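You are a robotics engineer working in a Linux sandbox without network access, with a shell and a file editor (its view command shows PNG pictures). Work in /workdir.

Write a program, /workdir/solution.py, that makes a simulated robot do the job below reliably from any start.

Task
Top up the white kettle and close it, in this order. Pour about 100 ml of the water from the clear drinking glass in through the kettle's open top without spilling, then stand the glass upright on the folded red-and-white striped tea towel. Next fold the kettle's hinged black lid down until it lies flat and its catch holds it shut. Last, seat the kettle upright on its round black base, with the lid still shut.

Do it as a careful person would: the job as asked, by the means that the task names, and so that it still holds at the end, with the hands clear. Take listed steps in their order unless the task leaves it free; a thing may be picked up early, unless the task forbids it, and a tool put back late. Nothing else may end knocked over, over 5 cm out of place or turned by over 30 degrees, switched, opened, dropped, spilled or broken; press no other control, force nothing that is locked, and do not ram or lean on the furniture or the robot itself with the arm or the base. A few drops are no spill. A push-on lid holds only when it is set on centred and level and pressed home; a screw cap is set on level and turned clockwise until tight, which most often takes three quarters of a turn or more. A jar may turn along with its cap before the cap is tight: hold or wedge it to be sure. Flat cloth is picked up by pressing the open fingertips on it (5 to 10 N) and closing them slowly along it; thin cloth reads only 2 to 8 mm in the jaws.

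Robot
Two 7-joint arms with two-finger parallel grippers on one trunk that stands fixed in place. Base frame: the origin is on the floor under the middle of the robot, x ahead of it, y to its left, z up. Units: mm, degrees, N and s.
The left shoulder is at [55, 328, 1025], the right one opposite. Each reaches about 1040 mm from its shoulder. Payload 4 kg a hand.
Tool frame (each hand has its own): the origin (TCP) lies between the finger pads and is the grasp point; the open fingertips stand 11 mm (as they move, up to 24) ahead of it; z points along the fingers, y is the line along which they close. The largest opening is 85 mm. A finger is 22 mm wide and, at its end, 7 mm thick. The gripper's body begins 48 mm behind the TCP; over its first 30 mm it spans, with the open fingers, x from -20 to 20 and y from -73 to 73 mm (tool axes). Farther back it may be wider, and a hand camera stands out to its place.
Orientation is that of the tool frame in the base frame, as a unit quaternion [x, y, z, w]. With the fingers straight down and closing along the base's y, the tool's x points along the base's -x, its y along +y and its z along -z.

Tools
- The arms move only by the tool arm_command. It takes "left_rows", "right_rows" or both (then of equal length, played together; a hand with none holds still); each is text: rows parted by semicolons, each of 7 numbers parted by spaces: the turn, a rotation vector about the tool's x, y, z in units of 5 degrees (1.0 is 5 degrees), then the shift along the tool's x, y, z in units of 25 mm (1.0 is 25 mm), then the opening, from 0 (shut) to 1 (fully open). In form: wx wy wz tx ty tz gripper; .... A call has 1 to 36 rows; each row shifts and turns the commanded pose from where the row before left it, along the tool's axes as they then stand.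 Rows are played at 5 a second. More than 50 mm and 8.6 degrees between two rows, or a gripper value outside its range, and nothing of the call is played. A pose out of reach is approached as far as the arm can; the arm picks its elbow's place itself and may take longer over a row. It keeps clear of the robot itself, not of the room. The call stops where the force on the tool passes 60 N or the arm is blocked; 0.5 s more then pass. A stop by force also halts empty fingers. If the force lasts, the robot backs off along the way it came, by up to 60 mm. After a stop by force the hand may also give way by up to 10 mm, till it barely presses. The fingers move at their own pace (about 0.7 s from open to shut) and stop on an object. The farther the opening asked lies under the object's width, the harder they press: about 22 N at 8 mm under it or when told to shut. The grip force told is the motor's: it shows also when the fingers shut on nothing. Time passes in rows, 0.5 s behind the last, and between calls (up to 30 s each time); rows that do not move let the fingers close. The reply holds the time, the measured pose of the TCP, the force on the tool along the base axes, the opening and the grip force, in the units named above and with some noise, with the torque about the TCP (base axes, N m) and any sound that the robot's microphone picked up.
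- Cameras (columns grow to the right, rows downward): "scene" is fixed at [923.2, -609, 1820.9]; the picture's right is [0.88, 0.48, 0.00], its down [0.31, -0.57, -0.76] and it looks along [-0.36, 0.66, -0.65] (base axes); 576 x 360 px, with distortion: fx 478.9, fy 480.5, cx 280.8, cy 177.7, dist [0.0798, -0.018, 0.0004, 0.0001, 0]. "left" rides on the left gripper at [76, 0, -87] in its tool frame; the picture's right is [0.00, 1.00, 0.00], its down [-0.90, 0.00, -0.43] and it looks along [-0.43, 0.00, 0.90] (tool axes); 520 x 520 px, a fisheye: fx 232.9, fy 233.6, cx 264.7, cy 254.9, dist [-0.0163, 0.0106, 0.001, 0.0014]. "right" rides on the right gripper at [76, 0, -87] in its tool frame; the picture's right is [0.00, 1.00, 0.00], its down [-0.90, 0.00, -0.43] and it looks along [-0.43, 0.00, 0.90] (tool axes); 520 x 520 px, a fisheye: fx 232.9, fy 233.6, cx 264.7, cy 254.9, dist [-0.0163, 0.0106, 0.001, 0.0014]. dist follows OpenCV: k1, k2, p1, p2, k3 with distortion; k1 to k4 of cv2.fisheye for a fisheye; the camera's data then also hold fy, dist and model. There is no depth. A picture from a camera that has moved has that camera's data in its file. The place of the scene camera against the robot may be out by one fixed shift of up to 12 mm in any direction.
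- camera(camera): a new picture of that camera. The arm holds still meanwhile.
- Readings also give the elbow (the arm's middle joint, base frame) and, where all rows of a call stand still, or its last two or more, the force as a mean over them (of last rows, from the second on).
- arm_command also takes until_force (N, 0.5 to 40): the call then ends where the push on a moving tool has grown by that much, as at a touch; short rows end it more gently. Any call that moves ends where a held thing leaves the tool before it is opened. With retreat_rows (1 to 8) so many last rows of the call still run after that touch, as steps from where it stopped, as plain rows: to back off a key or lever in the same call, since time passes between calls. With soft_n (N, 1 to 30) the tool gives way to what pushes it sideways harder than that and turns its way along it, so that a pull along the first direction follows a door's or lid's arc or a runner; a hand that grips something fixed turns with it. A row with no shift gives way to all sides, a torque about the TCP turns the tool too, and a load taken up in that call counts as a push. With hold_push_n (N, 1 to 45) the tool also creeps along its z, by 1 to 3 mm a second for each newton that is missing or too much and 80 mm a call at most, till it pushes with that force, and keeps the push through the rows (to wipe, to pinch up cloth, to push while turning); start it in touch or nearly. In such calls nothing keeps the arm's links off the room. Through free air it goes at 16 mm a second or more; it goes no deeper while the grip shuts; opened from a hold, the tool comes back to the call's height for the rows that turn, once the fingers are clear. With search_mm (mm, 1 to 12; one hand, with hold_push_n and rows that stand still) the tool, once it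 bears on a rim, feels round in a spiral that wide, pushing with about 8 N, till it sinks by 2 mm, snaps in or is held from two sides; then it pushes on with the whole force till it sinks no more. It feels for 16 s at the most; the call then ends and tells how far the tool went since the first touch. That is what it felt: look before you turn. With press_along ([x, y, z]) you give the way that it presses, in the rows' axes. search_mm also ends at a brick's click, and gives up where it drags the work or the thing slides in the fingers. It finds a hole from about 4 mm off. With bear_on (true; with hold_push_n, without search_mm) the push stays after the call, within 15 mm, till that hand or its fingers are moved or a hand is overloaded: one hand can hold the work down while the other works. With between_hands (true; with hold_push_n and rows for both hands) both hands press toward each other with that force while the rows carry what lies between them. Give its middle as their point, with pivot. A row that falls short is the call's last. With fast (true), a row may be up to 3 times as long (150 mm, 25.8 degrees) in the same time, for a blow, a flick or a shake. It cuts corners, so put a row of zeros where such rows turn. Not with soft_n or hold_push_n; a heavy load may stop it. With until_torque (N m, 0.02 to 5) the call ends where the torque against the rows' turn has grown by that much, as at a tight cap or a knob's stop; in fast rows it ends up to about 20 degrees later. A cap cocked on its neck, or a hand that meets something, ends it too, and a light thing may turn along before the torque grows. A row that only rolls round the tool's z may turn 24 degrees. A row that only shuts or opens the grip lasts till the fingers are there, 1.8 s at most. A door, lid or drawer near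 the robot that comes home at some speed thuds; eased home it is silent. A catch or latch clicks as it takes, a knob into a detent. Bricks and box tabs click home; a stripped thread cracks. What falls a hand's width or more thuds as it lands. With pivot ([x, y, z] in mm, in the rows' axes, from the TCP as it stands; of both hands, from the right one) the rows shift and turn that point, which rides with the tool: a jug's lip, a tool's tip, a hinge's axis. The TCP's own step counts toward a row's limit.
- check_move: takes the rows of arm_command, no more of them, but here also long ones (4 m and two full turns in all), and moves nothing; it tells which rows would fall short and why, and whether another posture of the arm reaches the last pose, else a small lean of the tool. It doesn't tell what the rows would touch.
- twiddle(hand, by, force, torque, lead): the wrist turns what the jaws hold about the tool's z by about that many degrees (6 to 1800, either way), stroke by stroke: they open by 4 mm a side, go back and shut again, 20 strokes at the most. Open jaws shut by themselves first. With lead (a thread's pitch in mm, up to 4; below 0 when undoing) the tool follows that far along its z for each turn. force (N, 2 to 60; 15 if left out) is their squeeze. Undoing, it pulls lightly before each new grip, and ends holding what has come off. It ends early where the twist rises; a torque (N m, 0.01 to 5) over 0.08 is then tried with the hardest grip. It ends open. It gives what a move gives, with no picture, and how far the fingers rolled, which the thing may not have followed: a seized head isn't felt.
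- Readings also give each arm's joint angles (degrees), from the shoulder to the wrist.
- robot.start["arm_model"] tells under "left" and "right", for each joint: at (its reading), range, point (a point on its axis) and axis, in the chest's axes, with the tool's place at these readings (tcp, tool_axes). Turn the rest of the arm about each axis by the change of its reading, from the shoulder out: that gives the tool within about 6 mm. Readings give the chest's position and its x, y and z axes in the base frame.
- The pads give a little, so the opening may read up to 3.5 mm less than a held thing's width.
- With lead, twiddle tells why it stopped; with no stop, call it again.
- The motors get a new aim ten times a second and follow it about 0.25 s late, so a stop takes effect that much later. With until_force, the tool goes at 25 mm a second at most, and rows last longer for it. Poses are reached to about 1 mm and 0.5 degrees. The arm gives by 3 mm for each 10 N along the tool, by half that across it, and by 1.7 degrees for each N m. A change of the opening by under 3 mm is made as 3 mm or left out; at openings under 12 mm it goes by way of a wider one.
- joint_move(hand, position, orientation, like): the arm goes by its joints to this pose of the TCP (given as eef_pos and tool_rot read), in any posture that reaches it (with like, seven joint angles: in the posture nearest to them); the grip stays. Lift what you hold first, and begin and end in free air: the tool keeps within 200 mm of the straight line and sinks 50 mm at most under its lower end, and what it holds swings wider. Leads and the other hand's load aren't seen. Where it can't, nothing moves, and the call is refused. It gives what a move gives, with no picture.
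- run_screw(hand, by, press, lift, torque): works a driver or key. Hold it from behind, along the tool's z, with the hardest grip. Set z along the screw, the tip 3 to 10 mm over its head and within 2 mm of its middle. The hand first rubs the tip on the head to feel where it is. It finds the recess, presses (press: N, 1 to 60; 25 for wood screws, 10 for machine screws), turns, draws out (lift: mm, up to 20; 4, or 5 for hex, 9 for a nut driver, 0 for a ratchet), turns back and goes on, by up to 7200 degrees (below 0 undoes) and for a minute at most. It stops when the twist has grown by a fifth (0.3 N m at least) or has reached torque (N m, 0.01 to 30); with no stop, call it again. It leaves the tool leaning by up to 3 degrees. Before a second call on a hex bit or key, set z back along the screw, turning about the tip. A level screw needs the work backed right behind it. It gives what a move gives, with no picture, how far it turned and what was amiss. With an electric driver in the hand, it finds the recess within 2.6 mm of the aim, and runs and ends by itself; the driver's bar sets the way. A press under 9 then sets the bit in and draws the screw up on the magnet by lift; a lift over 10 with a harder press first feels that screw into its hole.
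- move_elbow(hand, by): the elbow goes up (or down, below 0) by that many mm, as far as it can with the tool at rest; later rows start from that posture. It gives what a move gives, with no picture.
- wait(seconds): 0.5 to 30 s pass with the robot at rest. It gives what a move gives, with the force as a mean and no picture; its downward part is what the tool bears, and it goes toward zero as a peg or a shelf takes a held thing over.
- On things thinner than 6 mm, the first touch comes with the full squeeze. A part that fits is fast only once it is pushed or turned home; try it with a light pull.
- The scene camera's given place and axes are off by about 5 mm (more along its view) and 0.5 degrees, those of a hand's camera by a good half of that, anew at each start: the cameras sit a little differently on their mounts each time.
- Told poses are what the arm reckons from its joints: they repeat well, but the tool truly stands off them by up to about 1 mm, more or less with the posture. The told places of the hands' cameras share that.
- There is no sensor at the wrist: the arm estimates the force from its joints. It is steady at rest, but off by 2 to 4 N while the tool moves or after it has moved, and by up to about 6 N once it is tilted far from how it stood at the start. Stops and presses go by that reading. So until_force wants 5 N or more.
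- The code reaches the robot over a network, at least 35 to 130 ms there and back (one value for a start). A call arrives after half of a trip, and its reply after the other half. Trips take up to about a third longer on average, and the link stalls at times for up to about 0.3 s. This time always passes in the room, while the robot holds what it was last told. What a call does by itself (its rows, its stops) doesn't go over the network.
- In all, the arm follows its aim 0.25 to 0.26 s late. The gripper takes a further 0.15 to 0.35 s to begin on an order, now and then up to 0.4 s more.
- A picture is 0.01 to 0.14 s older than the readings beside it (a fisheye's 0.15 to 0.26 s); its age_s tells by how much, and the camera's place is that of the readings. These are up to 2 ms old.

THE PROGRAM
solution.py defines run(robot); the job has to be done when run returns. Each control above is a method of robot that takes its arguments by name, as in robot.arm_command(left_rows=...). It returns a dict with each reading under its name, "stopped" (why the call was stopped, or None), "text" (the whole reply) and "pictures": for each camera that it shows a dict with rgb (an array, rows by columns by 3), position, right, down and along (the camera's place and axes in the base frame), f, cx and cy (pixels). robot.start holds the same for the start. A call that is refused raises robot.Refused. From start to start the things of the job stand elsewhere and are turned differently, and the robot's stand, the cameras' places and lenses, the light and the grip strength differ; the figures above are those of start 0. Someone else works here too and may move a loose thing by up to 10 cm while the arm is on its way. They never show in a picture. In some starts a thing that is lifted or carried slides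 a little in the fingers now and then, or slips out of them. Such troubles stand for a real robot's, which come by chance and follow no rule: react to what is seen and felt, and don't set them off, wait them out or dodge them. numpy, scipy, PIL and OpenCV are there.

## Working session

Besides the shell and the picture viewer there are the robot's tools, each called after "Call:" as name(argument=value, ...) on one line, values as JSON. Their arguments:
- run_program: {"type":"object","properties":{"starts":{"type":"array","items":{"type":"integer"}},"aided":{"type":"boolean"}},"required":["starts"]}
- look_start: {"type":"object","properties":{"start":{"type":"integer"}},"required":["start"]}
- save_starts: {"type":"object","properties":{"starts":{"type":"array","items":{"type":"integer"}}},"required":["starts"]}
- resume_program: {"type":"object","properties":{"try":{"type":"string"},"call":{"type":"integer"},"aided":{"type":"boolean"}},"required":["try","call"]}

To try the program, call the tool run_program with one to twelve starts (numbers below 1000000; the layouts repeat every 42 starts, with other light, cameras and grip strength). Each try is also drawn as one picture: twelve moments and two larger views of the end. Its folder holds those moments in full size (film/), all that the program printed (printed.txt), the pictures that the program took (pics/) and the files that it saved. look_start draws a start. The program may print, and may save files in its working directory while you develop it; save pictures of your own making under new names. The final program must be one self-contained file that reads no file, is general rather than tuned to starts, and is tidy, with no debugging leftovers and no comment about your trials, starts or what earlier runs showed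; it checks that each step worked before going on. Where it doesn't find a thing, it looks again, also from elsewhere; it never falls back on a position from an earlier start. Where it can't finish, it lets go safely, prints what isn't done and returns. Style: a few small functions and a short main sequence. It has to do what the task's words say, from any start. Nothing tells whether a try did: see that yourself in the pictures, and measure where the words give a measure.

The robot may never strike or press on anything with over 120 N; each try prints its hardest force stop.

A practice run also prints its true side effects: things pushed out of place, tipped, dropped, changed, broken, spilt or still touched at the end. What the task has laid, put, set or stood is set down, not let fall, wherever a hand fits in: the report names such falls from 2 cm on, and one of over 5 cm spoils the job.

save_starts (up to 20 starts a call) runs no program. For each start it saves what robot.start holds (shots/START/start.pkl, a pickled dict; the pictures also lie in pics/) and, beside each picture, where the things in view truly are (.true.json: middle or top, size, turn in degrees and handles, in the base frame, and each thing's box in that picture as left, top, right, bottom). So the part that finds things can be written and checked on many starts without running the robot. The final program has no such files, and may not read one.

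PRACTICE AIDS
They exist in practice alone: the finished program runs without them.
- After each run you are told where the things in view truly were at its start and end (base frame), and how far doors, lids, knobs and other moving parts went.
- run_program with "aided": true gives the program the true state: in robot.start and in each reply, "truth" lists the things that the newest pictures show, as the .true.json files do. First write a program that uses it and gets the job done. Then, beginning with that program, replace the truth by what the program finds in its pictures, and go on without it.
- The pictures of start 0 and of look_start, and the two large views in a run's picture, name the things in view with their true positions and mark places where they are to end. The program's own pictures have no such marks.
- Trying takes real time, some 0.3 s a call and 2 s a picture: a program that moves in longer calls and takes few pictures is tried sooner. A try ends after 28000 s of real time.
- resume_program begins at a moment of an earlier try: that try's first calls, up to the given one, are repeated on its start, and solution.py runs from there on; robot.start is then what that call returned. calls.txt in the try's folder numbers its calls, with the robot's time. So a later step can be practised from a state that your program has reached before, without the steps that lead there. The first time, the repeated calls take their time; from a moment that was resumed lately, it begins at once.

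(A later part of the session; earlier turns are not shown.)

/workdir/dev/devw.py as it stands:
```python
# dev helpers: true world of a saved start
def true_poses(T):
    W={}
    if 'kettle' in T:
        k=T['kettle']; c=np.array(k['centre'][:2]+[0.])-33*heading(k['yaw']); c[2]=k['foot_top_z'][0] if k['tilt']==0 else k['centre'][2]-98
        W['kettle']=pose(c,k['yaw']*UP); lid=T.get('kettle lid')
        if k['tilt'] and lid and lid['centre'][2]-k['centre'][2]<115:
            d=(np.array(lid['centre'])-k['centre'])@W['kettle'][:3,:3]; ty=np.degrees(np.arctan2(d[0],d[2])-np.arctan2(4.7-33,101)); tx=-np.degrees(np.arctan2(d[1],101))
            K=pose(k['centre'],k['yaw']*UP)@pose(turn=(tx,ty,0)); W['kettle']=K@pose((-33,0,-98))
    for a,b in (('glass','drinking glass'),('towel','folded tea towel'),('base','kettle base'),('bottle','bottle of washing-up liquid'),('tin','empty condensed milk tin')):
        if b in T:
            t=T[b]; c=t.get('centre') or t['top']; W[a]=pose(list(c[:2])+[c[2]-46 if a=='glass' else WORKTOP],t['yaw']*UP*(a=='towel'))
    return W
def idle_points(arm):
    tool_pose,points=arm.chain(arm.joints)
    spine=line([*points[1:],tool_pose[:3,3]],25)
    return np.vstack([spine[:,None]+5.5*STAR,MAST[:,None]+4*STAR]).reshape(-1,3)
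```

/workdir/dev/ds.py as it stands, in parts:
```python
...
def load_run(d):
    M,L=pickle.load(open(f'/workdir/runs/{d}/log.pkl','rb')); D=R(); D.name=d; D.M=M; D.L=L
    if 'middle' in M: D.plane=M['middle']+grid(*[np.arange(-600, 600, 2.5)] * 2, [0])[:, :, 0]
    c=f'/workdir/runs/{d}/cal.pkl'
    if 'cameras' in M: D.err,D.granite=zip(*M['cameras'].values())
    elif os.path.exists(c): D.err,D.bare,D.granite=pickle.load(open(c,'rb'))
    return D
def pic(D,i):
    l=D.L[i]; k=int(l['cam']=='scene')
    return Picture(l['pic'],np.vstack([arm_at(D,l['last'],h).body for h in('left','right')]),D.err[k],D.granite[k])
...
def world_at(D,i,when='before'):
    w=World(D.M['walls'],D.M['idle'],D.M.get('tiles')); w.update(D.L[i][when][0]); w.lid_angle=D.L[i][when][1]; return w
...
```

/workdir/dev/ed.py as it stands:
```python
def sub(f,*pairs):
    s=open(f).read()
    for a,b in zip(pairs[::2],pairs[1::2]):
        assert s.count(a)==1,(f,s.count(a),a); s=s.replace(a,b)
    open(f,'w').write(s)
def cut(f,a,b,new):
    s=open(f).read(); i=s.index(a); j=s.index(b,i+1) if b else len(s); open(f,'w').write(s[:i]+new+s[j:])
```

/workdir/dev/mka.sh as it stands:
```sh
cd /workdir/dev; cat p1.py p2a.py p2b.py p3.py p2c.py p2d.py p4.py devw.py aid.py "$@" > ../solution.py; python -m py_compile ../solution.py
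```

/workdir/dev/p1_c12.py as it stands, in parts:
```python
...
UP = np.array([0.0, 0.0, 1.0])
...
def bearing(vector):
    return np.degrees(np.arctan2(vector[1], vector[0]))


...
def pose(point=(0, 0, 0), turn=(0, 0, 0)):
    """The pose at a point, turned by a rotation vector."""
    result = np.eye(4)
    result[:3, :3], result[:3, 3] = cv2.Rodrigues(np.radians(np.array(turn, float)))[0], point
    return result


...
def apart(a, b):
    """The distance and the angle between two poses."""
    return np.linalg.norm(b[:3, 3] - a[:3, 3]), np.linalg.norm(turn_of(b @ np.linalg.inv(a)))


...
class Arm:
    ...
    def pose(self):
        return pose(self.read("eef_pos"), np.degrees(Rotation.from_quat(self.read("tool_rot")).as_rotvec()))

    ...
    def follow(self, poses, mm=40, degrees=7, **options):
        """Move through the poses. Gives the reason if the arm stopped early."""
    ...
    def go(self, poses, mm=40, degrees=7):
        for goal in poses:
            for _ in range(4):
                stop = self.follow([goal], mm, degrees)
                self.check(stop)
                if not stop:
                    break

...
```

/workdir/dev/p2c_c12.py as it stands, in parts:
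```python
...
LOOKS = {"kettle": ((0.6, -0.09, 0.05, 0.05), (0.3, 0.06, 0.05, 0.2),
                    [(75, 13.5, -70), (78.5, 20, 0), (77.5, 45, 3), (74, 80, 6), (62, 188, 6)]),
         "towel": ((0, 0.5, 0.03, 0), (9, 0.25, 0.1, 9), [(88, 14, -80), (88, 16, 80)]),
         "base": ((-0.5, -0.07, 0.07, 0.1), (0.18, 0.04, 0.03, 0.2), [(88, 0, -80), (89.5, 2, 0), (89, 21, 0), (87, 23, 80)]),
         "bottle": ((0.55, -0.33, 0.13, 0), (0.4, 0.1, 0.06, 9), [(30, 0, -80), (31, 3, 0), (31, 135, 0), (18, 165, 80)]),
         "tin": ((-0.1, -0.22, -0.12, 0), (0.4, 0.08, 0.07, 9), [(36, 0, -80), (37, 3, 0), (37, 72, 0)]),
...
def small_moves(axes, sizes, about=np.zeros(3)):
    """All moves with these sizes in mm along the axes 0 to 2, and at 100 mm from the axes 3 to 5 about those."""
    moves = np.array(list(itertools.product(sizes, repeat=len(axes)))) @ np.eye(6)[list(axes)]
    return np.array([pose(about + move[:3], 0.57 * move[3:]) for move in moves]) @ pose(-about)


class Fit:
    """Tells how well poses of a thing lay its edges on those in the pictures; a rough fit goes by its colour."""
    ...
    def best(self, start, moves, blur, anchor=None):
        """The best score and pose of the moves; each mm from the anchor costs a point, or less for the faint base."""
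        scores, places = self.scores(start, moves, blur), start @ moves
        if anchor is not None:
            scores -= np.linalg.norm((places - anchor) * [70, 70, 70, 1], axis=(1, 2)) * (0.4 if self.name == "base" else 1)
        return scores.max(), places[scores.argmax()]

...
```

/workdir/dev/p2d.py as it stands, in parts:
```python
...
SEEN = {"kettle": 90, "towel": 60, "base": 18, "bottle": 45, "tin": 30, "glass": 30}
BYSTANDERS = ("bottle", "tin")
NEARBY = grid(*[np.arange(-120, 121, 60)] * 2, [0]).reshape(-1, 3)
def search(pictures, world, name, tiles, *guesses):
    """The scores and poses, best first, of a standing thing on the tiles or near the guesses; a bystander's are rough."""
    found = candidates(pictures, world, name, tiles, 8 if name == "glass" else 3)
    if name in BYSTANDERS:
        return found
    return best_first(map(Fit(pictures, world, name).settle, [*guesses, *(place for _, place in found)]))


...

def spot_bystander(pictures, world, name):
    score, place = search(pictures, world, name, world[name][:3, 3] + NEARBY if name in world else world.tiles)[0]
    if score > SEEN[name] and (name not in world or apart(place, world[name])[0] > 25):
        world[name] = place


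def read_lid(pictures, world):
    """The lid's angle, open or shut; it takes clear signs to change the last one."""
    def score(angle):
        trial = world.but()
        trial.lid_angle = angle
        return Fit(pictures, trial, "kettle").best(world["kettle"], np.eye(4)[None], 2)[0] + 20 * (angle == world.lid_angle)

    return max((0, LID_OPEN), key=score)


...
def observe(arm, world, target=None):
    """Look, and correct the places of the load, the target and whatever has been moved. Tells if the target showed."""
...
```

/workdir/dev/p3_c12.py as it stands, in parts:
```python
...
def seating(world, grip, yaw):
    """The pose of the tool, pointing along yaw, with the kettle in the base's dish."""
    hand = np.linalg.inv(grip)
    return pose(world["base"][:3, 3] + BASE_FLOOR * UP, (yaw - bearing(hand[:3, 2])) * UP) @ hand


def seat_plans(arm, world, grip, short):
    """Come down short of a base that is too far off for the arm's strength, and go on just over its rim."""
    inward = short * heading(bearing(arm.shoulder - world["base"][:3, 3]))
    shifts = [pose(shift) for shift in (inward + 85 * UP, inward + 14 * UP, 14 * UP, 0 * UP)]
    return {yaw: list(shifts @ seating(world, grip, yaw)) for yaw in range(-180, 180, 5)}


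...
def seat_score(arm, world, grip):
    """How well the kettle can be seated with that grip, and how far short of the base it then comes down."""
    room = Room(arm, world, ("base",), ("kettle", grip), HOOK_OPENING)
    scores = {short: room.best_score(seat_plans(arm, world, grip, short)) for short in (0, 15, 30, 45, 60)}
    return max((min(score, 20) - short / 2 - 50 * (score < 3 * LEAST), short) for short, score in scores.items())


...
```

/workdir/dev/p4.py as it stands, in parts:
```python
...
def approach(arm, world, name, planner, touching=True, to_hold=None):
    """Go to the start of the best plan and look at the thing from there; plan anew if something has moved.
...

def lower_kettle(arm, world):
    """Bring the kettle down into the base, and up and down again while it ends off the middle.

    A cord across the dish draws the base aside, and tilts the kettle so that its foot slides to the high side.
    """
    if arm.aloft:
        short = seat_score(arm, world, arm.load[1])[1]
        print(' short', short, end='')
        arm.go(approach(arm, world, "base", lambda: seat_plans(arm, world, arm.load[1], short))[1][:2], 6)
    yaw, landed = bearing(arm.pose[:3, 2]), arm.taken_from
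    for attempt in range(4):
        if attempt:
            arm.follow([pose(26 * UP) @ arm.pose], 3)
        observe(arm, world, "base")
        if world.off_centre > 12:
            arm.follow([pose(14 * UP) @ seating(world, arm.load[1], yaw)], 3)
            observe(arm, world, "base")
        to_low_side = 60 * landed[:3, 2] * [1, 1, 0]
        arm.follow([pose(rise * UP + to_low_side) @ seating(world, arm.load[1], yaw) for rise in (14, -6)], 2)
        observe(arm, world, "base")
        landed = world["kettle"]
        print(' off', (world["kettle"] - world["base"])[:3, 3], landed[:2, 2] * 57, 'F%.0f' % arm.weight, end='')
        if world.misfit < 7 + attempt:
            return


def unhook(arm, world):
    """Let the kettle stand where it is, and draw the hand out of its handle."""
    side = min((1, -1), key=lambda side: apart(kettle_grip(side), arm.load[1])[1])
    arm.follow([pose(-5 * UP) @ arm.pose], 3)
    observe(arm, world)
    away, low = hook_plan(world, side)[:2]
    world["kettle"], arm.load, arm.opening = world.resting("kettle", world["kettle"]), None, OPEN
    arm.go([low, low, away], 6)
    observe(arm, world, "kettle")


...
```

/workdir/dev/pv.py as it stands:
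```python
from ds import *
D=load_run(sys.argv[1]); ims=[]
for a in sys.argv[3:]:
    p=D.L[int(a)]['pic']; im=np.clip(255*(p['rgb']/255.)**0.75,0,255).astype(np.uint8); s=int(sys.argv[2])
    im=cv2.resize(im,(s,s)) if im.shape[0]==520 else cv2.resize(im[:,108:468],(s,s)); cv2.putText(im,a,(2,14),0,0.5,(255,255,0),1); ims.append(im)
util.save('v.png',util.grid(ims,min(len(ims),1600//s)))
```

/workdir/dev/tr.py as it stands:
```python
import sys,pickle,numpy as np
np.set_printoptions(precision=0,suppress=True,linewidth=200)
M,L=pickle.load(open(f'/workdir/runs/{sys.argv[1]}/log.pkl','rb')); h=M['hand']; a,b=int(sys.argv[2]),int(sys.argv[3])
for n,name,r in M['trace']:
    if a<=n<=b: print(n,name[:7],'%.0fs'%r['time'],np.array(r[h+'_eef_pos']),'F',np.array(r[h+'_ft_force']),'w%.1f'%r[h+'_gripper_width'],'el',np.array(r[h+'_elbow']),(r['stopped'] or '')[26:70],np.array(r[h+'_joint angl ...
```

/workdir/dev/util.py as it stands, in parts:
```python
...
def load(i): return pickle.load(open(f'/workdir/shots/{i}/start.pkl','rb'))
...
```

```bash
cd /workdir/dev; python - <<'E'
from ed import *
cut('p4.py','def lower_kettle','def unhook','''def lower_kettle(arm, world):
    """Bring the kettle down into the base, as long as it weighs on the hand.

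    A cord across the dish draws the base aside meanwhile, and tilts the kettle so that its foot slides to the high side.
    """
    if arm.aloft:
        short = seat_score(arm, world, arm.load[1])[1]
        print(' short', short, end='')
        arm.go(approach(arm, world, "base", lambda: seat_plans(arm, world, arm.load[1], short))[1][:2], 6)
    yaw, base = bearing(arm.pose[:3, 2]), world["base"]
    for _ in range(3):
        observe(arm, world, "base")
        print(' off', (world["kettle"] - world["base"])[:3, 3], 'F%.0f' % arm.weight, end='')
        if arm.weight < 5:
            return
        if world.off_centre < 10:
            break
        arm.follow([pose(14 * UP) @ seating(world, arm.load[1], yaw)], 3)
    lead = 0.3 * (world["base"] - base)[:3, 3] + 60 * arm.taken_from[:3, 2] * [1, 1, 0]
    arm.follow([pose(rise * UP + lead) @ seating(world, arm.load[1], yaw) for rise in (14, -6)], 2)


''')
E
cat ../runs/062_start8416/printed.txt; cat > i7.py <<'E'
from ds import *
for d in sys.argv[1:]:
    D=load_run(d); print(d,{n:D.M['world'][n][:2,3] for n in BYSTANDERS if n in D.M['world']},D.M['walls'])
    for i,l in enumerate(D.L):
        if l['cam']!='scene' and 'after' in l:
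            wb,wa=world_at(D,i),world_at(D,i,'after')
            for n in BYSTANDERS:
                if n not in wb or apart(wb[n],wa[n])[0]>5:
                    ps=[pic(D,i),pic(D,i+1)]; f=Fit(ps,wb,n,True); mv=small_moves((0,1),np.arange(-15,16,5)); b=0.27*LOOKS[n][2][1][0]
                    print(i,n,wb[n][:2,3] if n in wb else None,'->',wa[n][:2,3],'old %.0f new %.0f'%(f.best(wb[n],mv,b)[0] if n in wb else 0,f.best(wa[n],mv,b)[0]),'hand/scene new',[round(Fit([p],wb,n,True).best(wa[n],mv,b)[0]) for p in ps])
E
python i7.py 062_start8416 062_start8413 054_start8404
```

```text
 againl w2 unwind MOVED10 ti 45 MOVED12 ti 55 MOVED14 ti 55 MOVED16 ti 55 MOVED18 ti 55Trouble: the glass does not stay in its place.
 MOVED20 ti 55About 99 ml were poured.
 seats [20. 20.] [178 click] seats [20. 20.] lift 15 short 0 off [ 0.1 -4.  16.6] [-0.5 -0.3] F7 final [-0.6 -0.1]All done.
 cpu112
062_start8416 {'bottle': array([1008.3,  -16.6]), 'tin': array([1028.3,   83.4])} (array([[-0.,  1.,  0.],
       [ 1.,  0.,  0.]]), array([ 523.6, 1104.3]))
10 tin [1028.3   83.4] -> [1073.3   88.4] old 38 new 33 hand/scene new [36, -3]
12 tin [1073.3   88.4] -> [1018.3   83.4] old 32 new 36 hand/scene new [35, 4]
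14 tin [1018.3   83.4] -> [1073.3   88.4] old 39 new 34 hand/scene new [37, -3]
16 tin [1073.3   88.4] -> [1018.3   83.4] old 34 new 39 hand/scene new [38, 4]
18 tin [1018.3   83.4] -> [1073.3   88.4] old 36 new 32 hand/scene new [35, -3]
20 tin [1073.3   88.4] -> [1018.3   83.4] old 37 new 36 hand/scene new [38, 4]
062_start8413 {'bottle': array([1009.9,  -64.8]), 'tin': array([1039.9,   25.2])} (array([[-0.,  1.,  0.],
       [ 1.,  0.,  0.]]), array([ 476.4, 1110.1]))
32 tin [1039.9   25.2] -> [1074.9   10.2] old 44 new 45 hand/scene new [51, -4]
52 tin [1074.9   10.2] -> [1029.9   35.2] old -7 new 57 hand/scene new [33, 26]
054_start8404 {'bottle': array([1005. ,  -68.4]), 'tin': array([1035. ,   31.6])} (array([[-0.,  1.,  0.],
       [ 1.,  0.,  0.]]), array([ 476.4, 1113.1]))
32 bottle [1005.   -68.4] -> [1040.   -73.4] old 64 new 62 hand/scene new [1, 62]
44 bottle [1040.   -73.4] -> [1015.   -68.4] old 72 new 77 hand/scene new [24, 63]
```

```bash
cd /workdir/dev; python - <<'E'
from ed import *
cut('p2d.py','def spot_bystander','def read_lid','''def spot_bystander(pictures, world, name):
    """Place a bystander anew if it shows clearly better than at its known place."""
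    known = [world[name][:3, 3]] if name in world else []
    score, place = search(pictures, world, name, known + NEARBY if known else world.tiles)[0]
    if score > SEEN[name] and (not known or score > 1.4 * search(pictures, world, name, known)[0][0]):
        world[name] = place


''')
E
sh mka.sh
```

```text
(no output)
```

Call:
run_program(starts=[8414,8412,8421,8423,8424,8425,8427,8428,8429,8432,8435,8441], aided=false)

```text
start 8414: the program ran to its end; ended at 331 s after 235 calls; force stops 0; side effects: none; picture: runs/064_start8414/film.png
truly, at the start (base frame, mm): drinking glass middle [520.0, 121.0, 956.0], turned 122.0 degrees; kettle middle [780.0, 72.0, 1008.0], turned 121.0 degrees; folded tea towel middle [587.0, 340.0, 918.0], turned -117.0 degrees; kettle lid middle [768.0, 90.0, 1166.0], turned to 81.8 degrees (shut 0.0, open 82.0); kettle base top [953.0, 375.0, 927.0], turned -3.0 degrees
truly, at the end (base frame, mm): drinking glass middle [585.0, 337.0, 973.0], turned 144.0 degrees; kettle middle [939.0, 396.0, 1027.0], turned 130.0 degrees; folded tea towel middle [587.0, 340.0, 918.0], turned -117.0 degrees; kettle lid middle [959.0, 379.0, 1128.0], turned to -0.0 degrees (shut 0.0, open 82.0); kettle base cord middle [980.0, 278.0, 959.0]; kettle base middle [959.0, 367.0, 921.0], turned 93.0 degrees; kettle base plug middle [1088.0, 190.0, 1080.0], turned -90.0 degrees; empty condensed milk tin middle [1030.0, 80.0, 951.0], turned -180.0 degrees; top kitchen unit drawer middle [725.0, 249.0, 787.0], slid to 0.0 (shut 0.0, open 475.0); washing-up liquid cap middle [1008.0, -19.0, 1091.0], turned -90.0 degrees; bottle of washing-up liquid middle [1008.0, -19.0, 1002.0], turned -90.0 degrees
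truly, parts that move: kettle lid turns from 0 (shut) to 82 (open) degrees: 81.8 at the start, -0 to 82 on the way, -0 at the end; kettle switch turns from 0 (shut) to 14 (open) degrees: 0 at the start, 0 to 0 on the way, 0 at the end; top kitchen unit drawer slides from 0 (shut) to 475 (open) mm: 0 at the start, 0 to 0 on the way, 0 at the end; second kitchen unit drawer slides from 0 (shut) to 475 (open) mm: 0 at the start, 0 to 0 on the way, 0 at the end; tap spout turns from 0 (shut) to 60 (open) degrees: 0 at the start, 0 to 0 on the way, 0 at the end
l w2 arrange [  0. -30.]About 101 ml were poured.
 seats [-2. 12.] [151 click] seats [ 0. 12.] lift 15 short 0 off [-2.6  4.1 31.5] F13 final [-2.3 -0.4]All done.
 cpu50

start 8412: the program ran to its end; ended at 285 s after 202 calls; force stops 0; side effects: none; picture: runs/064_start8412/film.png
truly, at the start (base frame, mm): drinking glass middle [574.0, 56.0, 956.0], turned 51.0 degrees; kettle middle [821.0, 60.0, 1008.0], turned 92.0 degrees; folded tea towel middle [557.0, 337.0, 918.0], turned -164.0 degrees; kettle lid middle [819.0, 82.0, 1166.0], turned to 81.8 degrees (shut 0.0, open 82.0); kettle base top [910.0, 306.0, 927.0], turned -82.0 degrees
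truly, at the end (base frame, mm): drinking glass middle [557.0, 335.0, 973.0], turned 54.0 degrees; kettle middle [901.0, 325.0, 1027.0], turned 127.0 degrees; folded tea towel middle [557.0, 337.0, 918.0], turned -164.0 degrees; kettle lid middle [913.0, 300.0, 1128.0], turned to -0.0 degrees (shut 0.0, open 82.0); kettle base middle [921.0, 299.0, 921.0], turned -1.0 degrees; kettle base cord middle [1004.0, 256.0, 960.0]; kettle base plug middle [1088.0, 140.0, 1080.0], turned -90.0 degrees; top kitchen unit drawer middle [725.0, 199.0, 787.0], slid to 0.0 (shut 0.0, open 475.0); empty condensed milk tin middle [1030.0, 30.0, 951.0], turned -180.0 degrees; bottle of washing-up liquid middle [1008.0, -69.0, 1002.0], turned -90.0 degrees; second kitchen unit drawer middle [725.0, 199.0, 642.0], slid to 0.0 (shut 0.0, open 475.0)
truly, parts that move: kettle lid turns from 0 (shut) to 82 (open) degrees: 81.8 at the start, -0 to 81.8 on the way, -0 at the end; top kitchen unit drawer slides from 0 (shut) to 475 (open) mm: 0 at the start, 0 to 0 on the way, 0 at the end; kettle switch turns from 0 (shut) to 14 (open) degrees: 0 at the start, 0 to 0 on the way, 0 at the end; second kitchen unit drawer slides from 0 (shut) to 475 (open) mm: 0 at the start, 0 to 0 on the way, 0 at the end; tap spout turns from 0 (shut) to 60 (open) degrees: 0 at the start, 0 to 0 on the way, 0 at the end
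l w2 unwindAbout 104 ml were poured.
 seats [20. 20.] [120 click] seats [20. 20.] lift 14 short 0 off [ 1.4  5.4 34.1] F13 final [3.1 4.2]All done.
 cpu41

start 8421: the program ran to its end; ended at 389 s after 268 calls; force stops 0; side effects: none; picture: runs/064_start8421/film.png
truly, at the start (base frame, mm): drinking glass middle [684.0, -66.0, 956.0], turned -125.0 degrees; kettle middle [804.0, 105.0, 1008.0], turned 177.0 degrees; folded tea towel middle [694.0, 406.0, 918.0], turned -80.0 degrees; kettle lid middle [782.0, 106.0, 1166.0], turned to 81.8 degrees (shut 0.0, open 82.0); kettle base top [963.0, 348.0, 927.0], turned 179.0 degrees
truly, at the end (base frame, mm): drinking glass middle [693.0, 405.0, 973.0], turned -102.0 degrees; kettle middle [962.0, 314.0, 1024.0], turned -100.0 degrees; folded tea towel middle [694.0, 406.0, 918.0], turned -80.0 degrees; kettle lid middle [967.0, 341.0, 1125.0], turned to -0.0 degrees (shut 0.0, open 82.0); kettle switch middle [863.0, 306.0, 948.0], turned to 0.0 degrees (shut 0.0, open 14.0); kettle base middle [963.0, 348.0, 921.0], turned -91.0 degrees; top kitchen unit drawer middle [775.0, 249.0, 787.0], slid to 0.0 (shut 0.0, open 475.0); kettle base cord middle [1100.0, 218.0, 943.0]; kettle base plug middle [1138.0, 190.0, 1080.0], turned -90.0 degrees; empty condensed milk tin middle [1080.0, 80.0, 951.0], turned -180.0 degrees; washing-up liquid cap middle [1058.0, -19.0, 1091.0], turned -90.0 degrees; bottle of washing-up liquid middle [1058.0, -19.0, 1002.0], turned -90.0 degrees; second kitchen unit drawer middle [775.0, 249.0, 642.0], slid to 0.0 (shut 0.0, open 475.0)
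truly, parts that move: kettle lid turns from 0 (shut) to 82 (open) degrees: 81.8 at the start, -0 to 81.9 on the way, -0 at the end; kettle switch turns from 0 (shut) to 14 (open) degrees: 0 at the start, 0 to 0 on the way, 0 at the end; top kitchen unit drawer slides from 0 (shut) to 475 (open) mm: 0 at the start, 0 to 0 on the way, 0 at the end; second kitchen unit drawer slides from 0 (shut) to 475 (open) mm: 0 at the start, 0 to 0 on the way, 0 at the end; tap spout turns from 0 (shut) to 60 (open) degrees: 0 at the start, 0 to 0 on the way, 0 at the end
l w2 arrange [ 0. 60.] unwindAbout 94 ml were poured.
 seats [-2.  5.] [189 click] seats [-2.  5.] lift 15 short 45 off [-43.9   0.9  32.3] F15 UNSEEN58 ba off [ 7.1  1.9 17. ] F13 final [ 4.5 -3.5]All done.
 cpu46

start 8423: the program ran to its end; ended at 322 s after 234 calls; force stops 0; side effects: none; picture: runs/064_start8423/film.png
truly, at the start (base frame, mm): drinking glass middle [521.0, 12.0, 956.0], turned 36.0 degrees; kettle middle [738.0, 5.0, 1008.0], turned -177.0 degrees; folded tea towel middle [702.0, 329.0, 918.0], turned 0.0 degrees; kettle lid middle [716.0, 3.0, 1166.0], turned to 81.8 degrees (shut 0.0, open 82.0); kettle base top [913.0, 256.0, 927.0], turned -89.0 degrees
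truly, at the end (base frame, mm): drinking glass middle [702.0, 329.0, 973.0], turned 114.0 degrees; kettle middle [902.0, 229.0, 1024.0], turned -106.0 degrees; folded tea towel middle [702.0, 329.0, 918.0], turned 0.0 degrees; kettle lid middle [910.0, 255.0, 1125.0], turned to -0.0 degrees (shut 0.0, open 82.0); kettle switch middle [802.0, 233.0, 948.0], turned to 0.0 degrees (shut 0.0, open 14.0); kettle base middle [913.0, 256.0, 921.0], turned 1.0 degrees; kettle base cord middle [1016.0, 245.0, 953.0]; top kitchen unit drawer middle [725.0, 199.0, 787.0], slid to 0.0 (shut 0.0, open 475.0); kettle base plug middle [1088.0, 140.0, 1080.0], turned -90.0 degrees; empty condensed milk tin middle [1030.0, 30.0, 951.0], turned -180.0 degrees; washing-up liquid cap middle [1008.0, -69.0, 1091.0], turned -90.0 degrees; bottle of washing-up liquid middle [1008.0, -69.0, 1002.0], turned -90.0 degrees; second kitchen unit drawer middle [725.0, 199.0, 642.0], slid to 0.0 (shut 0.0, open 475.0)
truly, parts that move: kettle lid turns from 0 (shut) to 82 (open) degrees: 81.8 at the start, -0 to 81.9 on the way, -0 at the end; kettle switch turns from 0 (shut) to 14 (open) degrees: 0 at the start, 0 to 0 on the way, 0 at the end; top kitchen unit drawer slides from 0 (shut) to 475 (open) mm: 0 at the start, 0 to 0 on the way, 0 at the end; second kitchen unit drawer slides from 0 (shut) to 475 (open) mm: 0 at the start, 0 to 0 on the way, 0 at the end; tap spout turns from 0 (shut) to 60 (open) degrees: 0 at the start, 0 to 0 on the way, 0 at the end
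l w2 arrange [ 0. 45.] unwindAbout 97 ml were poured.
 seats [20. 18.] [156 click] seats [20. 18.] lift 14 short 0 off [ 1.2 -1.5 30.4] F16 final [-0.8  2.8]All done.
 cpu42

start 8424: the program ran to its end; ended at 456 s after 300 calls; force stops 0; side effects: none; picture: runs/064_start8424/film.png
truly, at the start (base frame, mm): drinking glass middle [661.0, 49.0, 956.0], turned 30.0 degrees; kettle middle [893.0, 59.0, 1008.0], turned -102.0 degrees; folded tea towel middle [654.0, 354.0, 918.0], turned 117.0 degrees; kettle lid middle [889.0, 38.0, 1166.0], turned to 81.8 degrees (shut 0.0, open 82.0); kettle base top [943.0, 360.0, 927.0], turned 62.0 degrees
truly, at the end (base frame, mm): drinking glass middle [654.0, 354.0, 973.0], turned 50.0 degrees; kettle middle [936.0, 330.0, 1024.0], turned -94.0 degrees; folded tea towel middle [654.0, 354.0, 918.0], turned 117.0 degrees; kettle lid middle [938.0, 358.0, 1125.0], turned to -0.0 degrees (shut 0.0, open 82.0); kettle base top [943.0, 360.0, 927.0], turned 62.0 degrees; kettle switch middle [838.0, 313.0, 948.0], turned to 0.0 degrees (shut 0.0, open 14.0); kettle base middle [943.0, 360.0, 921.0], turned 152.0 degrees; kettle base cord middle [999.0, 209.0, 978.0]; top kitchen unit drawer middle [775.0, 199.0, 787.0], slid to 0.0 (shut 0.0, open 475.0); kettle base plug middle [1138.0, 140.0, 1080.0], turned -90.0 degrees; empty condensed milk tin middle [1080.0, 30.0, 951.0], turned -180.0 degrees; second kitchen unit drawer middle [775.0, 199.0, 642.0], slid to 0.0 (shut 0.0, open 475.0)
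truly, parts that move: kettle lid turns from 0 (shut) to 82 (open) degrees: 81.8 at the start, -0 to 81.9 on the way, -0 at the end; kettle switch turns from 0 (shut) to 14 (open) degrees: 0 at the start, 0 to 0 on the way, 0 at the end; top kitchen unit drawer slides from 0 (shut) to 475 (open) mm: 0 at the start, 0 to 0 on the way, 0 at the end; second kitchen unit drawer slides from 0 (shut) to 475 (open) mm: 0 at the start, 0 to 0 on the way, 0 at the end; tap spout turns from 0 (shut) to 60 (open) degrees: 0 at the start, 0 to 0 on the way, 0 at the end
 againl w2 unwindAbout 101 ml were poured.
 seats [  5. -44.] arrange [  0. -45.] arrange [ 0. 30.] unwind [220 click] seats [  5. -44.] lift 16 short 30 off [-30.8  -0.1  30.9] F15 off [ 1.  -0.  31.3] F15 final [-5.3  0.8]All done.
 cpu81

start 8425: the program ran to its end; ended at 582 s after 410 calls; force stops 0; side effects: none; picture: runs/064_start8425/film.png
truly, at the start (base frame, mm): drinking glass middle [550.0, -88.0, 956.0], turned 119.0 degrees; kettle middle [791.0, -33.0, 1008.0], turned 74.0 degrees; folded tea towel middle [618.0, 363.0, 918.0], turned -79.0 degrees; kettle lid middle [796.0, -12.0, 1166.0], turned to 81.8 degrees (shut 0.0, open 82.0); kettle base top [953.0, 325.0, 927.0], turned -95.0 degrees
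truly, at the end (base frame, mm): drinking glass middle [595.0, 377.0, 973.0], turned 119.0 degrees; kettle middle [962.0, 278.0, 1026.0], turned -89.0 degrees; folded tea towel middle [618.0, 363.0, 918.0], turned -79.0 degrees; kettle lid middle [957.0, 303.0, 1128.0], turned to -0.0 degrees (shut 0.0, open 82.0); kettle switch middle [869.0, 254.0, 946.0], turned to 0.0 degrees (shut 0.0, open 14.0); kettle base middle [967.0, 315.0, 921.0], turned -7.0 degrees; kettle base cord middle [1036.0, 266.0, 959.0]; kettle base plug middle [1088.0, 140.0, 1080.0], turned -90.0 degrees; top kitchen unit drawer middle [725.0, 199.0, 787.0], slid to 0.0 (shut 0.0, open 475.0); empty condensed milk tin middle [1030.0, 30.0, 951.0], turned -180.0 degrees; washing-up liquid cap middle [1008.0, -69.0, 1091.0], turned -90.0 degrees; bottle of washing-up liquid middle [1008.0, -69.0, 1002.0], turned -90.0 degrees
truly, parts that move: kettle lid turns from 0 (shut) to 82 (open) degrees: 81.8 at the start, -0 to 81.8 on the way, -0 at the end; kettle switch turns from 0 (shut) to 14 (open) degrees: 0 at the start, 0 to 0 on the way, 0 at the end; top kitchen unit drawer slides from 0 (shut) to 475 (open) mm: 0 at the start, 0 to 0 on the way, 0 at the end; tap spout turns from 0 (shut) to 60 (open) degrees: 0 at the start, 0 to 0 on the way, 0 at the end; second kitchen unit drawer slides from 0 (shut) to 475 (open) mm: 0 at the start, 0 to 0 on the way, 0 at the end
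l w2 unwindAbout 102 ml were poured.
 seats [ 1. 12.] [123 click] seats [ 1. 12.] lift 13 short 0Trouble: the kettle has slipped from the hand.
 MOVED50 ke 83 final [-18.5  87.8] seats [-2. 12.] arrange [60. -0.] MOVED58 bo 38 arrange [60.  0.] MOVED62 ke 22 arrange [ 0. 38.] arrange [ 0. 15.] arrange [ 0. 15.] lift 14Trouble: the arm stopped: stopped in row 8 (left hand): the arm was blocked; the commanded pose is now the measured one.
 MOVED82 bo 45 seats [-2. 12.] lift 15 short 30 off [-24.3   2.3  31.5] F13 off [-12.6   9.3  33.5] F14 off [-9.   4.6 31.7] F14 MOVED102 bo 35 final [-2.3 -2.1]All done.
 cpu88

start 8427: the program ran to its end; ended at 402 s after 290 calls; force stops 0; side effects: none; picture: runs/064_start8427/film.png
truly, at the start (base frame, mm): drinking glass middle [913.0, -94.0, 956.0], turned 20.0 degrees; kettle middle [844.0, 81.0, 1008.0], turned -177.0 degrees; folded tea towel middle [570.0, 314.0, 918.0], turned -165.0 degrees; kettle lid middle [822.0, 80.0, 1166.0], turned to 81.8 degrees (shut 0.0, open 82.0)
truly, at the end (base frame, mm): drinking glass middle [566.0, 311.0, 973.0], turned 57.0 degrees; kettle middle [929.0, 346.0, 1024.0], turned 130.0 degrees; folded tea towel middle [570.0, 314.0, 918.0], turned -165.0 degrees; kettle lid middle [947.0, 325.0, 1125.0], turned to -0.0 degrees (shut 0.0, open 82.0); kettle base middle [953.0, 324.0, 921.0], turned -17.0 degrees; kettle base cord middle [1048.0, 277.0, 962.0]; kettle base plug middle [1088.0, 140.0, 1080.0], turned -90.0 degrees; empty condensed milk tin middle [1030.0, 30.0, 951.0], turned -180.0 degrees; top kitchen unit drawer middle [725.0, 199.0, 787.0], slid to 0.0 (shut 0.0, open 475.0); washing-up liquid cap middle [1008.0, -69.0, 1091.0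], turned -90.0 degrees; bottle of washing-up liquid middle [1008.0, -69.0, 1002.0], turned -90.0 degrees; second kitchen unit drawer middle [725.0, 199.0, 642.0], slid to 0.0 (shut 0.0, open 475.0)
truly, parts that move: kettle lid turns from 0 (shut) to 82 (open) degrees: 81.8 at the start, -0 to 81.9 on the way, -0 at the end; kettle switch turns from 0 (shut) to 14 (open) degrees: 0 at the start, 0 to 0 on the way, 0 at the end; top kitchen unit drawer slides from 0 (shut) to 475 (open) mm: 0 at the start, 0 to 0 on the way, 0 at the end; second kitchen unit drawer slides from 0 (shut) to 475 (open) mm: 0 at the start, 0 to 0 on the way, 0 at the end; tap spout turns from 0 (shut) to 60 (open) degrees: 0 at the start, 0 to 0 on the way, 0 at the end; tap lever turns from 0 (shut) to 40 (open) degrees: -0 at the start, -0 to -0 on the way, -0 at the end
l w2 arrange [  0. -45.] arrange [  0. -45.] unwindAbout 99 ml were poured.
 seats [ 3. 12.] [201 click] seats [ 3. 12.] lift 14 short 15 off [-13.    1.6  29.9] F12 off [-0.8  0.1 30.7] F12 final [-3.5 -1.9]All done.
 cpu46

start 8428: the program ran to its end; ended at 372 s after 249 calls; force stops 0; side effects: none; picture: runs/064_start8428/film.png
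truly, at the start (base frame, mm): drinking glass middle [603.0, -60.0, 956.0], turned -107.0 degrees; kettle middle [868.0, 70.0, 1008.0], turned -92.0 degrees; folded tea towel middle [613.0, 208.0, 918.0], turned -32.0 degrees; kettle lid middle [868.0, 48.0, 1166.0], turned to 81.8 degrees (shut 0.0, open 82.0); kettle base top [867.0, 369.0, 927.0], turned 171.0 degrees
truly, at the end (base frame, mm): drinking glass middle [612.0, 206.0, 973.0], turned -107.0 degrees; kettle middle [855.0, 340.0, 1024.0], turned -103.0 degrees; folded tea towel middle [613.0, 208.0, 918.0], turned -32.0 degrees; kettle lid middle [862.0, 367.0, 1125.0], turned to -0.0 degrees (shut 0.0, open 82.0); kettle base top [867.0, 369.0, 927.0], turned 171.0 degrees; kettle switch middle [755.0, 338.0, 948.0], turned to 0.0 degrees (shut 0.0, open 14.0); kettle base middle [867.0, 369.0, 921.0], turned -99.0 degrees; top kitchen unit drawer middle [725.0, 199.0, 787.0], slid to 0.0 (shut 0.0, open 475.0); kettle base cord middle [1019.0, 215.0, 946.0]; kettle base plug middle [1088.0, 140.0, 1080.0], turned -90.0 degrees; empty condensed milk tin middle [1030.0, 30.0, 951.0], turned -180.0 degrees; second kitchen unit drawer middle [725.0, 199.0, 642.0], slid to 0.0 (shut 0.0, open 475.0)
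truly, parts that move: kettle lid turns from 0 (shut) to 82 (open) degrees: 81.8 at the start, -0 to 81.9 on the way, -0 at the end; kettle switch turns from 0 (shut) to 14 (open) degrees: 0 at the start, 0 to 0 on the way, 0 at the end; top kitchen unit drawer slides from 0 (shut) to 475 (open) mm: 0 at the start, 0 to 0 on the way, 0 at the end; tap spout turns from 0 (shut) to 60 (open) degrees: 0 at the start, 0 to 0 on the way, 0 at the end; second kitchen unit drawer slides from 0 (shut) to 475 (open) mm: 0 at the start, 0 to 0 on the way, 0 at the end
 againl w2 unwindAbout 99 ml were poured.
 seats [ 20. -47.] arrange [  0. -15.] [169 click] seats [ 20. -48.] lift 15 short 0 UNSEEN56 ba off [ 4.1 -1.1 31.2] F13 final [-4.2  1.6]All done.
 cpu67

start 8429: the program ran to its end; ended at 491 s after 336 calls; force stops 0; side effects: none; picture: runs/064_start8429/film.png
truly, at the start (base frame, mm): drinking glass middle [777.0, -70.0, 956.0], turned -91.0 degrees; kettle middle [893.0, 109.0, 1008.0], turned -102.0 degrees; folded tea towel middle [662.0, 445.0, 918.0], turned 31.0 degrees; kettle lid middle [889.0, 88.0, 1166.0], turned to 81.8 degrees (shut 0.0, open 82.0); kettle base top [921.0, 383.0, 927.0], turned 86.0 degrees
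truly, at the end (base frame, mm): drinking glass middle [662.0, 442.0, 973.0], turned -71.0 degrees; kettle middle [897.0, 402.0, 1024.0], turned 142.0 degrees; folded tea towel middle [662.0, 445.0, 918.0], turned 31.0 degrees; kettle lid middle [919.0, 385.0, 1125.0], turned to -0.0 degrees (shut 0.0, open 82.0); kettle base top [921.0, 383.0, 927.0], turned 86.0 degrees; kettle base middle [921.0, 383.0, 921.0], turned 176.0 degrees; kettle base cord middle [1001.0, 223.0, 971.0]; top kitchen unit drawer middle [775.0, 249.0, 787.0], slid to 0.0 (shut 0.0, open 475.0); kettle base plug middle [1138.0, 190.0, 1080.0], turned -90.0 degrees; empty condensed milk tin middle [1080.0, 80.0, 951.0], turned -180.0 degrees; washing-up liquid cap middle [1058.0, -19.0, 1091.0], turned -90.0 degrees; bottle of washing-up liquid middle [1058.0, -19.0, 1002.0], turned -90.0 degrees; second kitchen unit drawer middle [775.0, 249.0, 642.0], slid to 0.0 (shut 0.0, open 475.0)
truly, parts that move: kettle lid turns from 0 (shut) to 82 (open) degrees: 81.8 at the start, -0 to 81.9 on the way, -0 at the end; kettle switch turns from 0 (shut) to 14 (open) degrees: 0 at the start, 0 to 0.2 on the way, 0 at the end; top kitchen unit drawer slides from 0 (shut) to 475 (open) mm: 0 at the start, 0 to 0 on the way, 0 at the end; second kitchen unit drawer slides from 0 (shut) to 475 (open) mm: 0 at the start, 0 to 0 on the way, 0 at the end; tap spout turns from 0 (shut) to 60 (open) degrees: 0 at the start, 0 to 0 on the way, 0 at the end
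 againl w2 ODD bottle [571.2 104. ] unwindAbout 97 ml were poured.
 seats [16. 20.] arrange [  0. -45.] arrange [  0. -45.] unwind arrange [  0. -45.] [260 click] seats [16. 20.] lift 15 short 0 cannot off [ 8.7  3.1 36.7] F14 final [-1.6 -0.7]All done.
 cpu73

start 8432: the program ran to its end; ended at 353 s after 223 calls; force stops 0; side effects: none; picture: runs/064_start8432/film.png
truly, at the start (base frame, mm): drinking glass middle [633.0, 96.0, 956.0], turned 98.0 degrees; kettle middle [871.0, 106.0, 1008.0], turned -96.0 degrees; folded tea towel middle [627.0, 275.0, 918.0], turned 128.0 degrees; kettle lid middle [869.0, 84.0, 1166.0], turned to 81.8 degrees (shut 0.0, open 82.0); kettle base top [906.0, 335.0, 927.0], turned 13.0 degrees
truly, at the end (base frame, mm): drinking glass middle [627.0, 275.0, 973.0], turned 76.0 degrees; kettle middle [916.0, 309.0, 1029.0], turned -98.0 degrees; folded tea towel middle [627.0, 275.0, 918.0], turned 128.0 degrees; kettle lid middle [923.0, 341.0, 1128.0], turned to -0.0 degrees (shut 0.0, open 82.0); kettle switch middle [815.0, 295.0, 956.0], turned to 0.0 degrees (shut 0.0, open 14.0); kettle base middle [919.0, 331.0, 921.0], turned 105.0 degrees; kettle base cord middle [961.0, 260.0, 959.0]; top kitchen unit drawer middle [725.0, 249.0, 787.0], slid to 0.0 (shut 0.0, open 475.0); kettle base plug middle [1088.0, 190.0, 1080.0], turned -90.0 degrees; empty condensed milk tin middle [1030.0, 80.0, 951.0], turned -180.0 degrees; washing-up liquid cap middle [1008.0, -19.0, 1091.0], turned -90.0 degrees; bottle of washing-up liquid middle [1008.0, -19.0, 1002.0], turned -90.0 degrees; second kitchen unit drawer middle [725.0, 249.0, 642.0], slid to 0.0 (shut 0.0, open 475.0)
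truly, parts that move: kettle lid turns from 0 (shut) to 82 (open) degrees: 81.8 at the start, -0 to 81.8 on the way, -0 at the end; kettle switch turns from 0 (shut) to 14 (open) degrees: 0 at the start, 0 to 0 on the way, 0 at the end; top kitchen unit drawer slides from 0 (shut) to 475 (open) mm: 0 at the start, 0 to 0 on the way, 0 at the end; tap spout turns from 0 (shut) to 60 (open) degrees: 0 at the start, 0 to 0 on the way, 0 at the end; second kitchen unit drawer slides from 0 (shut) to 475 (open) mm: 0 at the start, 0 to 0 on the way, 0 at the end
 againl w2 ODD tin [460.   97.6] unwindAbout 96 ml were poured.
 seats [20. 20.] [147 click] seats [20. 20.] lift 14 short 0 off [-0.7 -4.1 32. ] F13 final [0.9 4.9]All done.
 cpu86

start 8435: the program ran to its end; ended at 535 s after 383 calls; force stops 0; side effects: none; picture: runs/064_start8435/film.png
truly, at the start (base frame, mm): drinking glass middle [610.0, -55.0, 956.0], turned 144.0 degrees; kettle middle [861.0, 76.0, 1008.0], turned -89.0 degrees; folded tea towel middle [591.0, 442.0, 918.0], turned -112.0 degrees; kettle lid middle [862.0, 54.0, 1166.0], turned to 81.8 degrees (shut 0.0, open 82.0); kettle base top [953.0, 375.0, 927.0], turned -83.0 degrees
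truly, at the end (base frame, mm): drinking glass middle [590.0, 437.0, 973.0], turned 164.0 degrees; kettle middle [940.0, 384.0, 1027.0], turned 130.0 degrees; folded tea towel middle [591.0, 442.0, 918.0], turned -112.0 degrees; kettle lid middle [952.0, 361.0, 1129.0], turned to -0.0 degrees (shut 0.0, open 82.0); kettle base middle [964.0, 363.0, 921.0], turned -2.0 degrees; kettle base cord middle [1026.0, 312.0, 958.0]; kettle base plug middle [1088.0, 190.0, 1080.0], turned -90.0 degrees; empty condensed milk tin middle [1030.0, 80.0, 951.0], turned -180.0 degrees; top kitchen unit drawer middle [725.0, 249.0, 787.0], slid to 0.0 (shut 0.0, open 475.0); washing-up liquid cap middle [1008.0, -19.0, 1091.0], turned -90.0 degrees; bottle of washing-up liquid middle [1008.0, -19.0, 1002.0], turned -90.0 degrees
truly, parts that move: kettle lid turns from 0 (shut) to 82 (open) degrees: 81.8 at the start, -0 to 82 on the way, -0 at the end; kettle switch turns from 0 (shut) to 14 (open) degrees: 0 at the start, 0 to 0 on the way, 0 at the end; top kitchen unit drawer slides from 0 (shut) to 475 (open) mm: 0 at the start, 0 to 0 on the way, 0 at the end; second kitchen unit drawer slides from 0 (shut) to 475 (open) mm: 0 at the start, 0 to 0 on the way, 0 at the end; tap spout turns from 0 (shut) to 60 (open) degrees: 0 at the start, 0 to 0 on the way, 0 at the end
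l w2 unwind regrasp regraspAbout 98 ml were poured.
 seats [-2. 12.] arrange [  0. -45.] arrange [  0. -45.] arrange [  0. -45.] unwind [279 click] seats [-2. 12.] unwind lift 16 short 15 cannot cannot cannot off [-13.9  10.9  31.8] F14 off [-3.9  2.2 31. ] F12 final [ 1.7 -1.6]All done.
 cpu63

start 8441: the program ran to its end; ended at 577 s after 359 calls; force stops 0; side effects: none; picture: runs/064_start8441/film.png
truly, at the start (base frame, mm): drinking glass middle [537.0, 2.0, 956.0], turned 83.0 degrees; kettle middle [817.0, 163.0, 1008.0], turned -99.0 degrees; folded tea towel middle [655.0, 443.0, 918.0], turned -125.0 degrees; kettle lid middle [815.0, 141.0, 1166.0], turned to 81.8 degrees (shut 0.0, open 82.0); kettle base top [953.0, 375.0, 927.0], turned -82.0 degrees; kettle switch middle [718.0, 154.0, 932.0], turned to 0.0 degrees (shut 0.0, open 14.0)
truly, at the end (base frame, mm): drinking glass middle [653.0, 443.0, 973.0], turned 86.0 degrees; kettle middle [945.0, 387.0, 1027.0], turned 125.0 degrees; folded tea towel middle [655.0, 443.0, 918.0], turned -125.0 degrees; kettle lid middle [955.0, 362.0, 1129.0], turned to -0.0 degrees (shut 0.0, open 82.0); kettle base middle [970.0, 357.0, 921.0], turned 2.0 degrees; kettle base cord middle [1024.0, 308.0, 957.0]; kettle base plug middle [1088.0, 190.0, 1080.0], turned -90.0 degrees; kettle switch middle [1014.0, 463.0, 957.0], turned to 0.0 degrees (shut 0.0, open 14.0); empty condensed milk tin middle [1030.0, 80.0, 951.0], turned -180.0 degrees; top kitchen unit drawer middle [725.0, 249.0, 787.0], slid to 0.0 (shut 0.0, open 475.0); washing-up liquid cap middle [1008.0, -19.0, 1091.0], turned -90.0 degrees; bottle of washing-up liquid middle [1008.0, -19.0, 1002.0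], turned -90.0 degrees
truly, parts that move: kettle lid turns from 0 (shut) to 82 (open) degrees: 81.8 at the start, -0 to 82 on the way, -0 at the end; kettle switch turns from 0 (shut) to 14 (open) degrees: 0 at the start, 0 to 0 on the way, 0 at the end; top kitchen unit drawer slides from 0 (shut) to 475 (open) mm: 0 at the start, 0 to 0 on the way, 0 at the end; second kitchen unit drawer slides from 0 (shut) to 475 (open) mm: 0 at the start, 0 to 0 on the way, 0 at the end
 againl w2 ODD bottle [574.6  95.9] ODD tin [474.7  85. ] unwindAbout 99 ml were poured.
 seats [-2. 12.] arrange [  0. -53.] arrange [  0. -45.] arrange [  0. -15.] [259 click] seats [ 3. 12.] lift 16 short 0 off [-3.3  4.1 33.5] F12 final [-1.8  4.7]All done.
 cpu147
```

```bash
cd /workdir/dev; python - <<'E'
from ds import *
D=load_run('064_start8425')
print([(i,l['n'],l['where'][-3:-1] if len(l['where'])>2 else l['where']) for i,l in enumerate(D.L) if l['cam']!='scene' and i>38 and i<92])
E
python tr.py 064_start8425 150 176 q;  python pv.py 064_start8425 400 46 47 48 49 50 51 52 53
```

```text
[(40, 133, ['approach', 'observe']), (42, 139, ['approach', 'observe']), (44, 149, ['approach', 'observe']), (46, 158, ['hook_kettle', 'observe']), (48, 175, ['approach', 'observe']), (50, 181, ['let_go', 'observe']), (52, 193, ['approach', 'observe']), (54, 196, ['seat_kettle', 'observe']), (56, 202, ['approach', 'observe']), (58, 211, ['arrange_kettle', 'observe']), (60, 216, ['approach', 'observe']), (62, 225, ['arrange_kettle', 'observe']), (64, 230, ['approach', 'observe']), (66, 249, ['arrange_kettle', 'observe']), (68, 256, ['approach', 'observe']), (70, 267, ['arrange_kettle', 'observe']), (72, 273, ['approach', 'observe']), (74, 284, ['arrange_kettle', 'observe']), (76, 289, ['approach',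 'observe']), (78, 303, ['approach', 'observe']), (80, 315, ['unhook', 'observe']), (82, 321, ['unhook', 'observe']), (84, 332, ['approach', 'observe']), (86, 338, ['approach', 'observe']), (88, 346, ['approach', 'observe']), (90, 355, ['hook_kettle', 'observe'])]
151 arm_com 209s [ 763.   69. 1029.] F [3. 2. 0.] w85.2 el [ 392.  388. 1276.]  [ -9.  54. -52. 105. -19. -57.  -0.]
152 arm_com 210s [ 830.   50. 1017.] F [ 3.  0. -2.] w85.2 el [ 417.  367. 1245.]  [ -5.  59. -49.  90. -19. -48.   2.]
153 arm_com 212s [ 829.   50. 1028.] F [ 2. -1. -8.] w84.8 el [ 412.  364. 1254.]  [ -4.  58. -49.  90. -21. -48.   3.]
154 arm_com 213s [ 830.   51. 1033.] F [ 3.  4. -1.] w64.0 el [ 409.  361. 1258.]  [ -4.  57. -48.  90. -21. -48.   4.]
155 arm_com 215s [ 830.   49. 1047.] F [  2.  -1. -15.] w63.6 el [ 402.  367. 1268.]  [ -5.  55. -49.  89. -24. -44.   3.]
156 arm_com 219s [ 829.   52. 1130.] F [  2.  -0. -16.] w63.6 el [ 362.  362. 1317.]  [ -5.  47. -48.  86. -34. -37.   9.]
157 wait 221s [ 829.   51. 1130.] F [  2.  -1. -15.] w63.6 el [ 362.  362. 1316.]  [ -5.  47. -48.  86. -34. -37.   9.]
160 joint_m 225s [ 804.  110. 1142.] F [  2.   0. -14.] w63.6 el [ 302.  323. 1369.]  [  3.  36. -30.  92. -43. -37.   0.]
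161 joint_m 228s [ 792.  139. 1150.] F [  3.  -1. -15.] w62.8 el [ 271.  292. 1387.]  [ 12.  31. -17.  95. -46. -36.  -6.]
162 joint_m 229s [ 779.  169. 1157.] F [  3.  -2. -16.] w62.4 el [ 241.  261. 1398.]  [ 22.  27.  -0.  98. -50. -33. -10.]
163 joint_m 230s [ 773.  183. 1161.] F [  2.  -2. -17.] w62.4 el [ 225.  237. 1401.]  [ 31.  26.  12.  99. -51. -31. -14.]
164 joint_m 232s [ 766.  197. 1165.] F [  4.  -0. -16.] w62.4 el [ 212.  218. 1401.]  [ 38.  26.  22. 100. -54. -29. -15.]
165 joint_m 234s [ 755.  227. 1171.] F [  3.  -1. -15.] w62.4 el [ 191.  180. 1396.]  [ 51.  28.  41. 102. -57. -25. -18.]
166 joint_m 236s [ 741.  256. 1179.] F [  2.   0. -17.] w62.4 el [ 173.  138. 1382.]  [ 62.  31.  58. 103. -60. -19. -22.]
167 joint_m 239s [ 723.  299. 1187.] F [  2.  -2. -17.] w61.6 el [ 163.   85. 1351.]  [ 70.  38.  77. 104. -68. -10. -21.]
168 joint_m 241s [ 716.  315. 1192.] F [  3.  -2. -17.] w61.6 el [ 163.   66. 1336.]  [ 71.  41.  83. 104. -74.  -5. -18.]
169 joint_m 243s [ 699.  358. 1202.] F [  2.  -2. -18.] w61.2 el [ 182.   19. 1281.]  [ 71.  52.  97. 103. -60.   8. -39.]
170 joint_m 244s [ 680.  401. 1209.] F [  2.  -1. -17.] w61.2 el [ 215.   -2. 1232.]  [ 67.  60. 107. 102. -62.  19. -42.]
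171 joint_m 246s [ 744.  410. 1182.] F [  4.   1. -17.] w68.0 el [ 276.   13. 1199.] eld thing left the tool; the commanded pose  [ 58.  65. 102.  92. -58.  22. -50.]
172 joint_m 248s [ 857.  423. 1139.] F [  2.  -1. -17.] w62.4 el [ 355.   67. 1170.]  [ 44.  69.  90.  73. -40.  19. -77.]
173 joint_m 250s [ 877.  425. 1131.] F [  2.  -1. -18.] w61.2 el [ 369.   80. 1164.]  [ 41.  70.  89.  69. -38.  20. -81.]
174 wait 251s [ 877.  425. 1131.] F [ -0.  -2. -18.] w61.2 el [ 369.   81. 1165.]  [ 40.  70.  89.  68. -38.  21. -81.]
```

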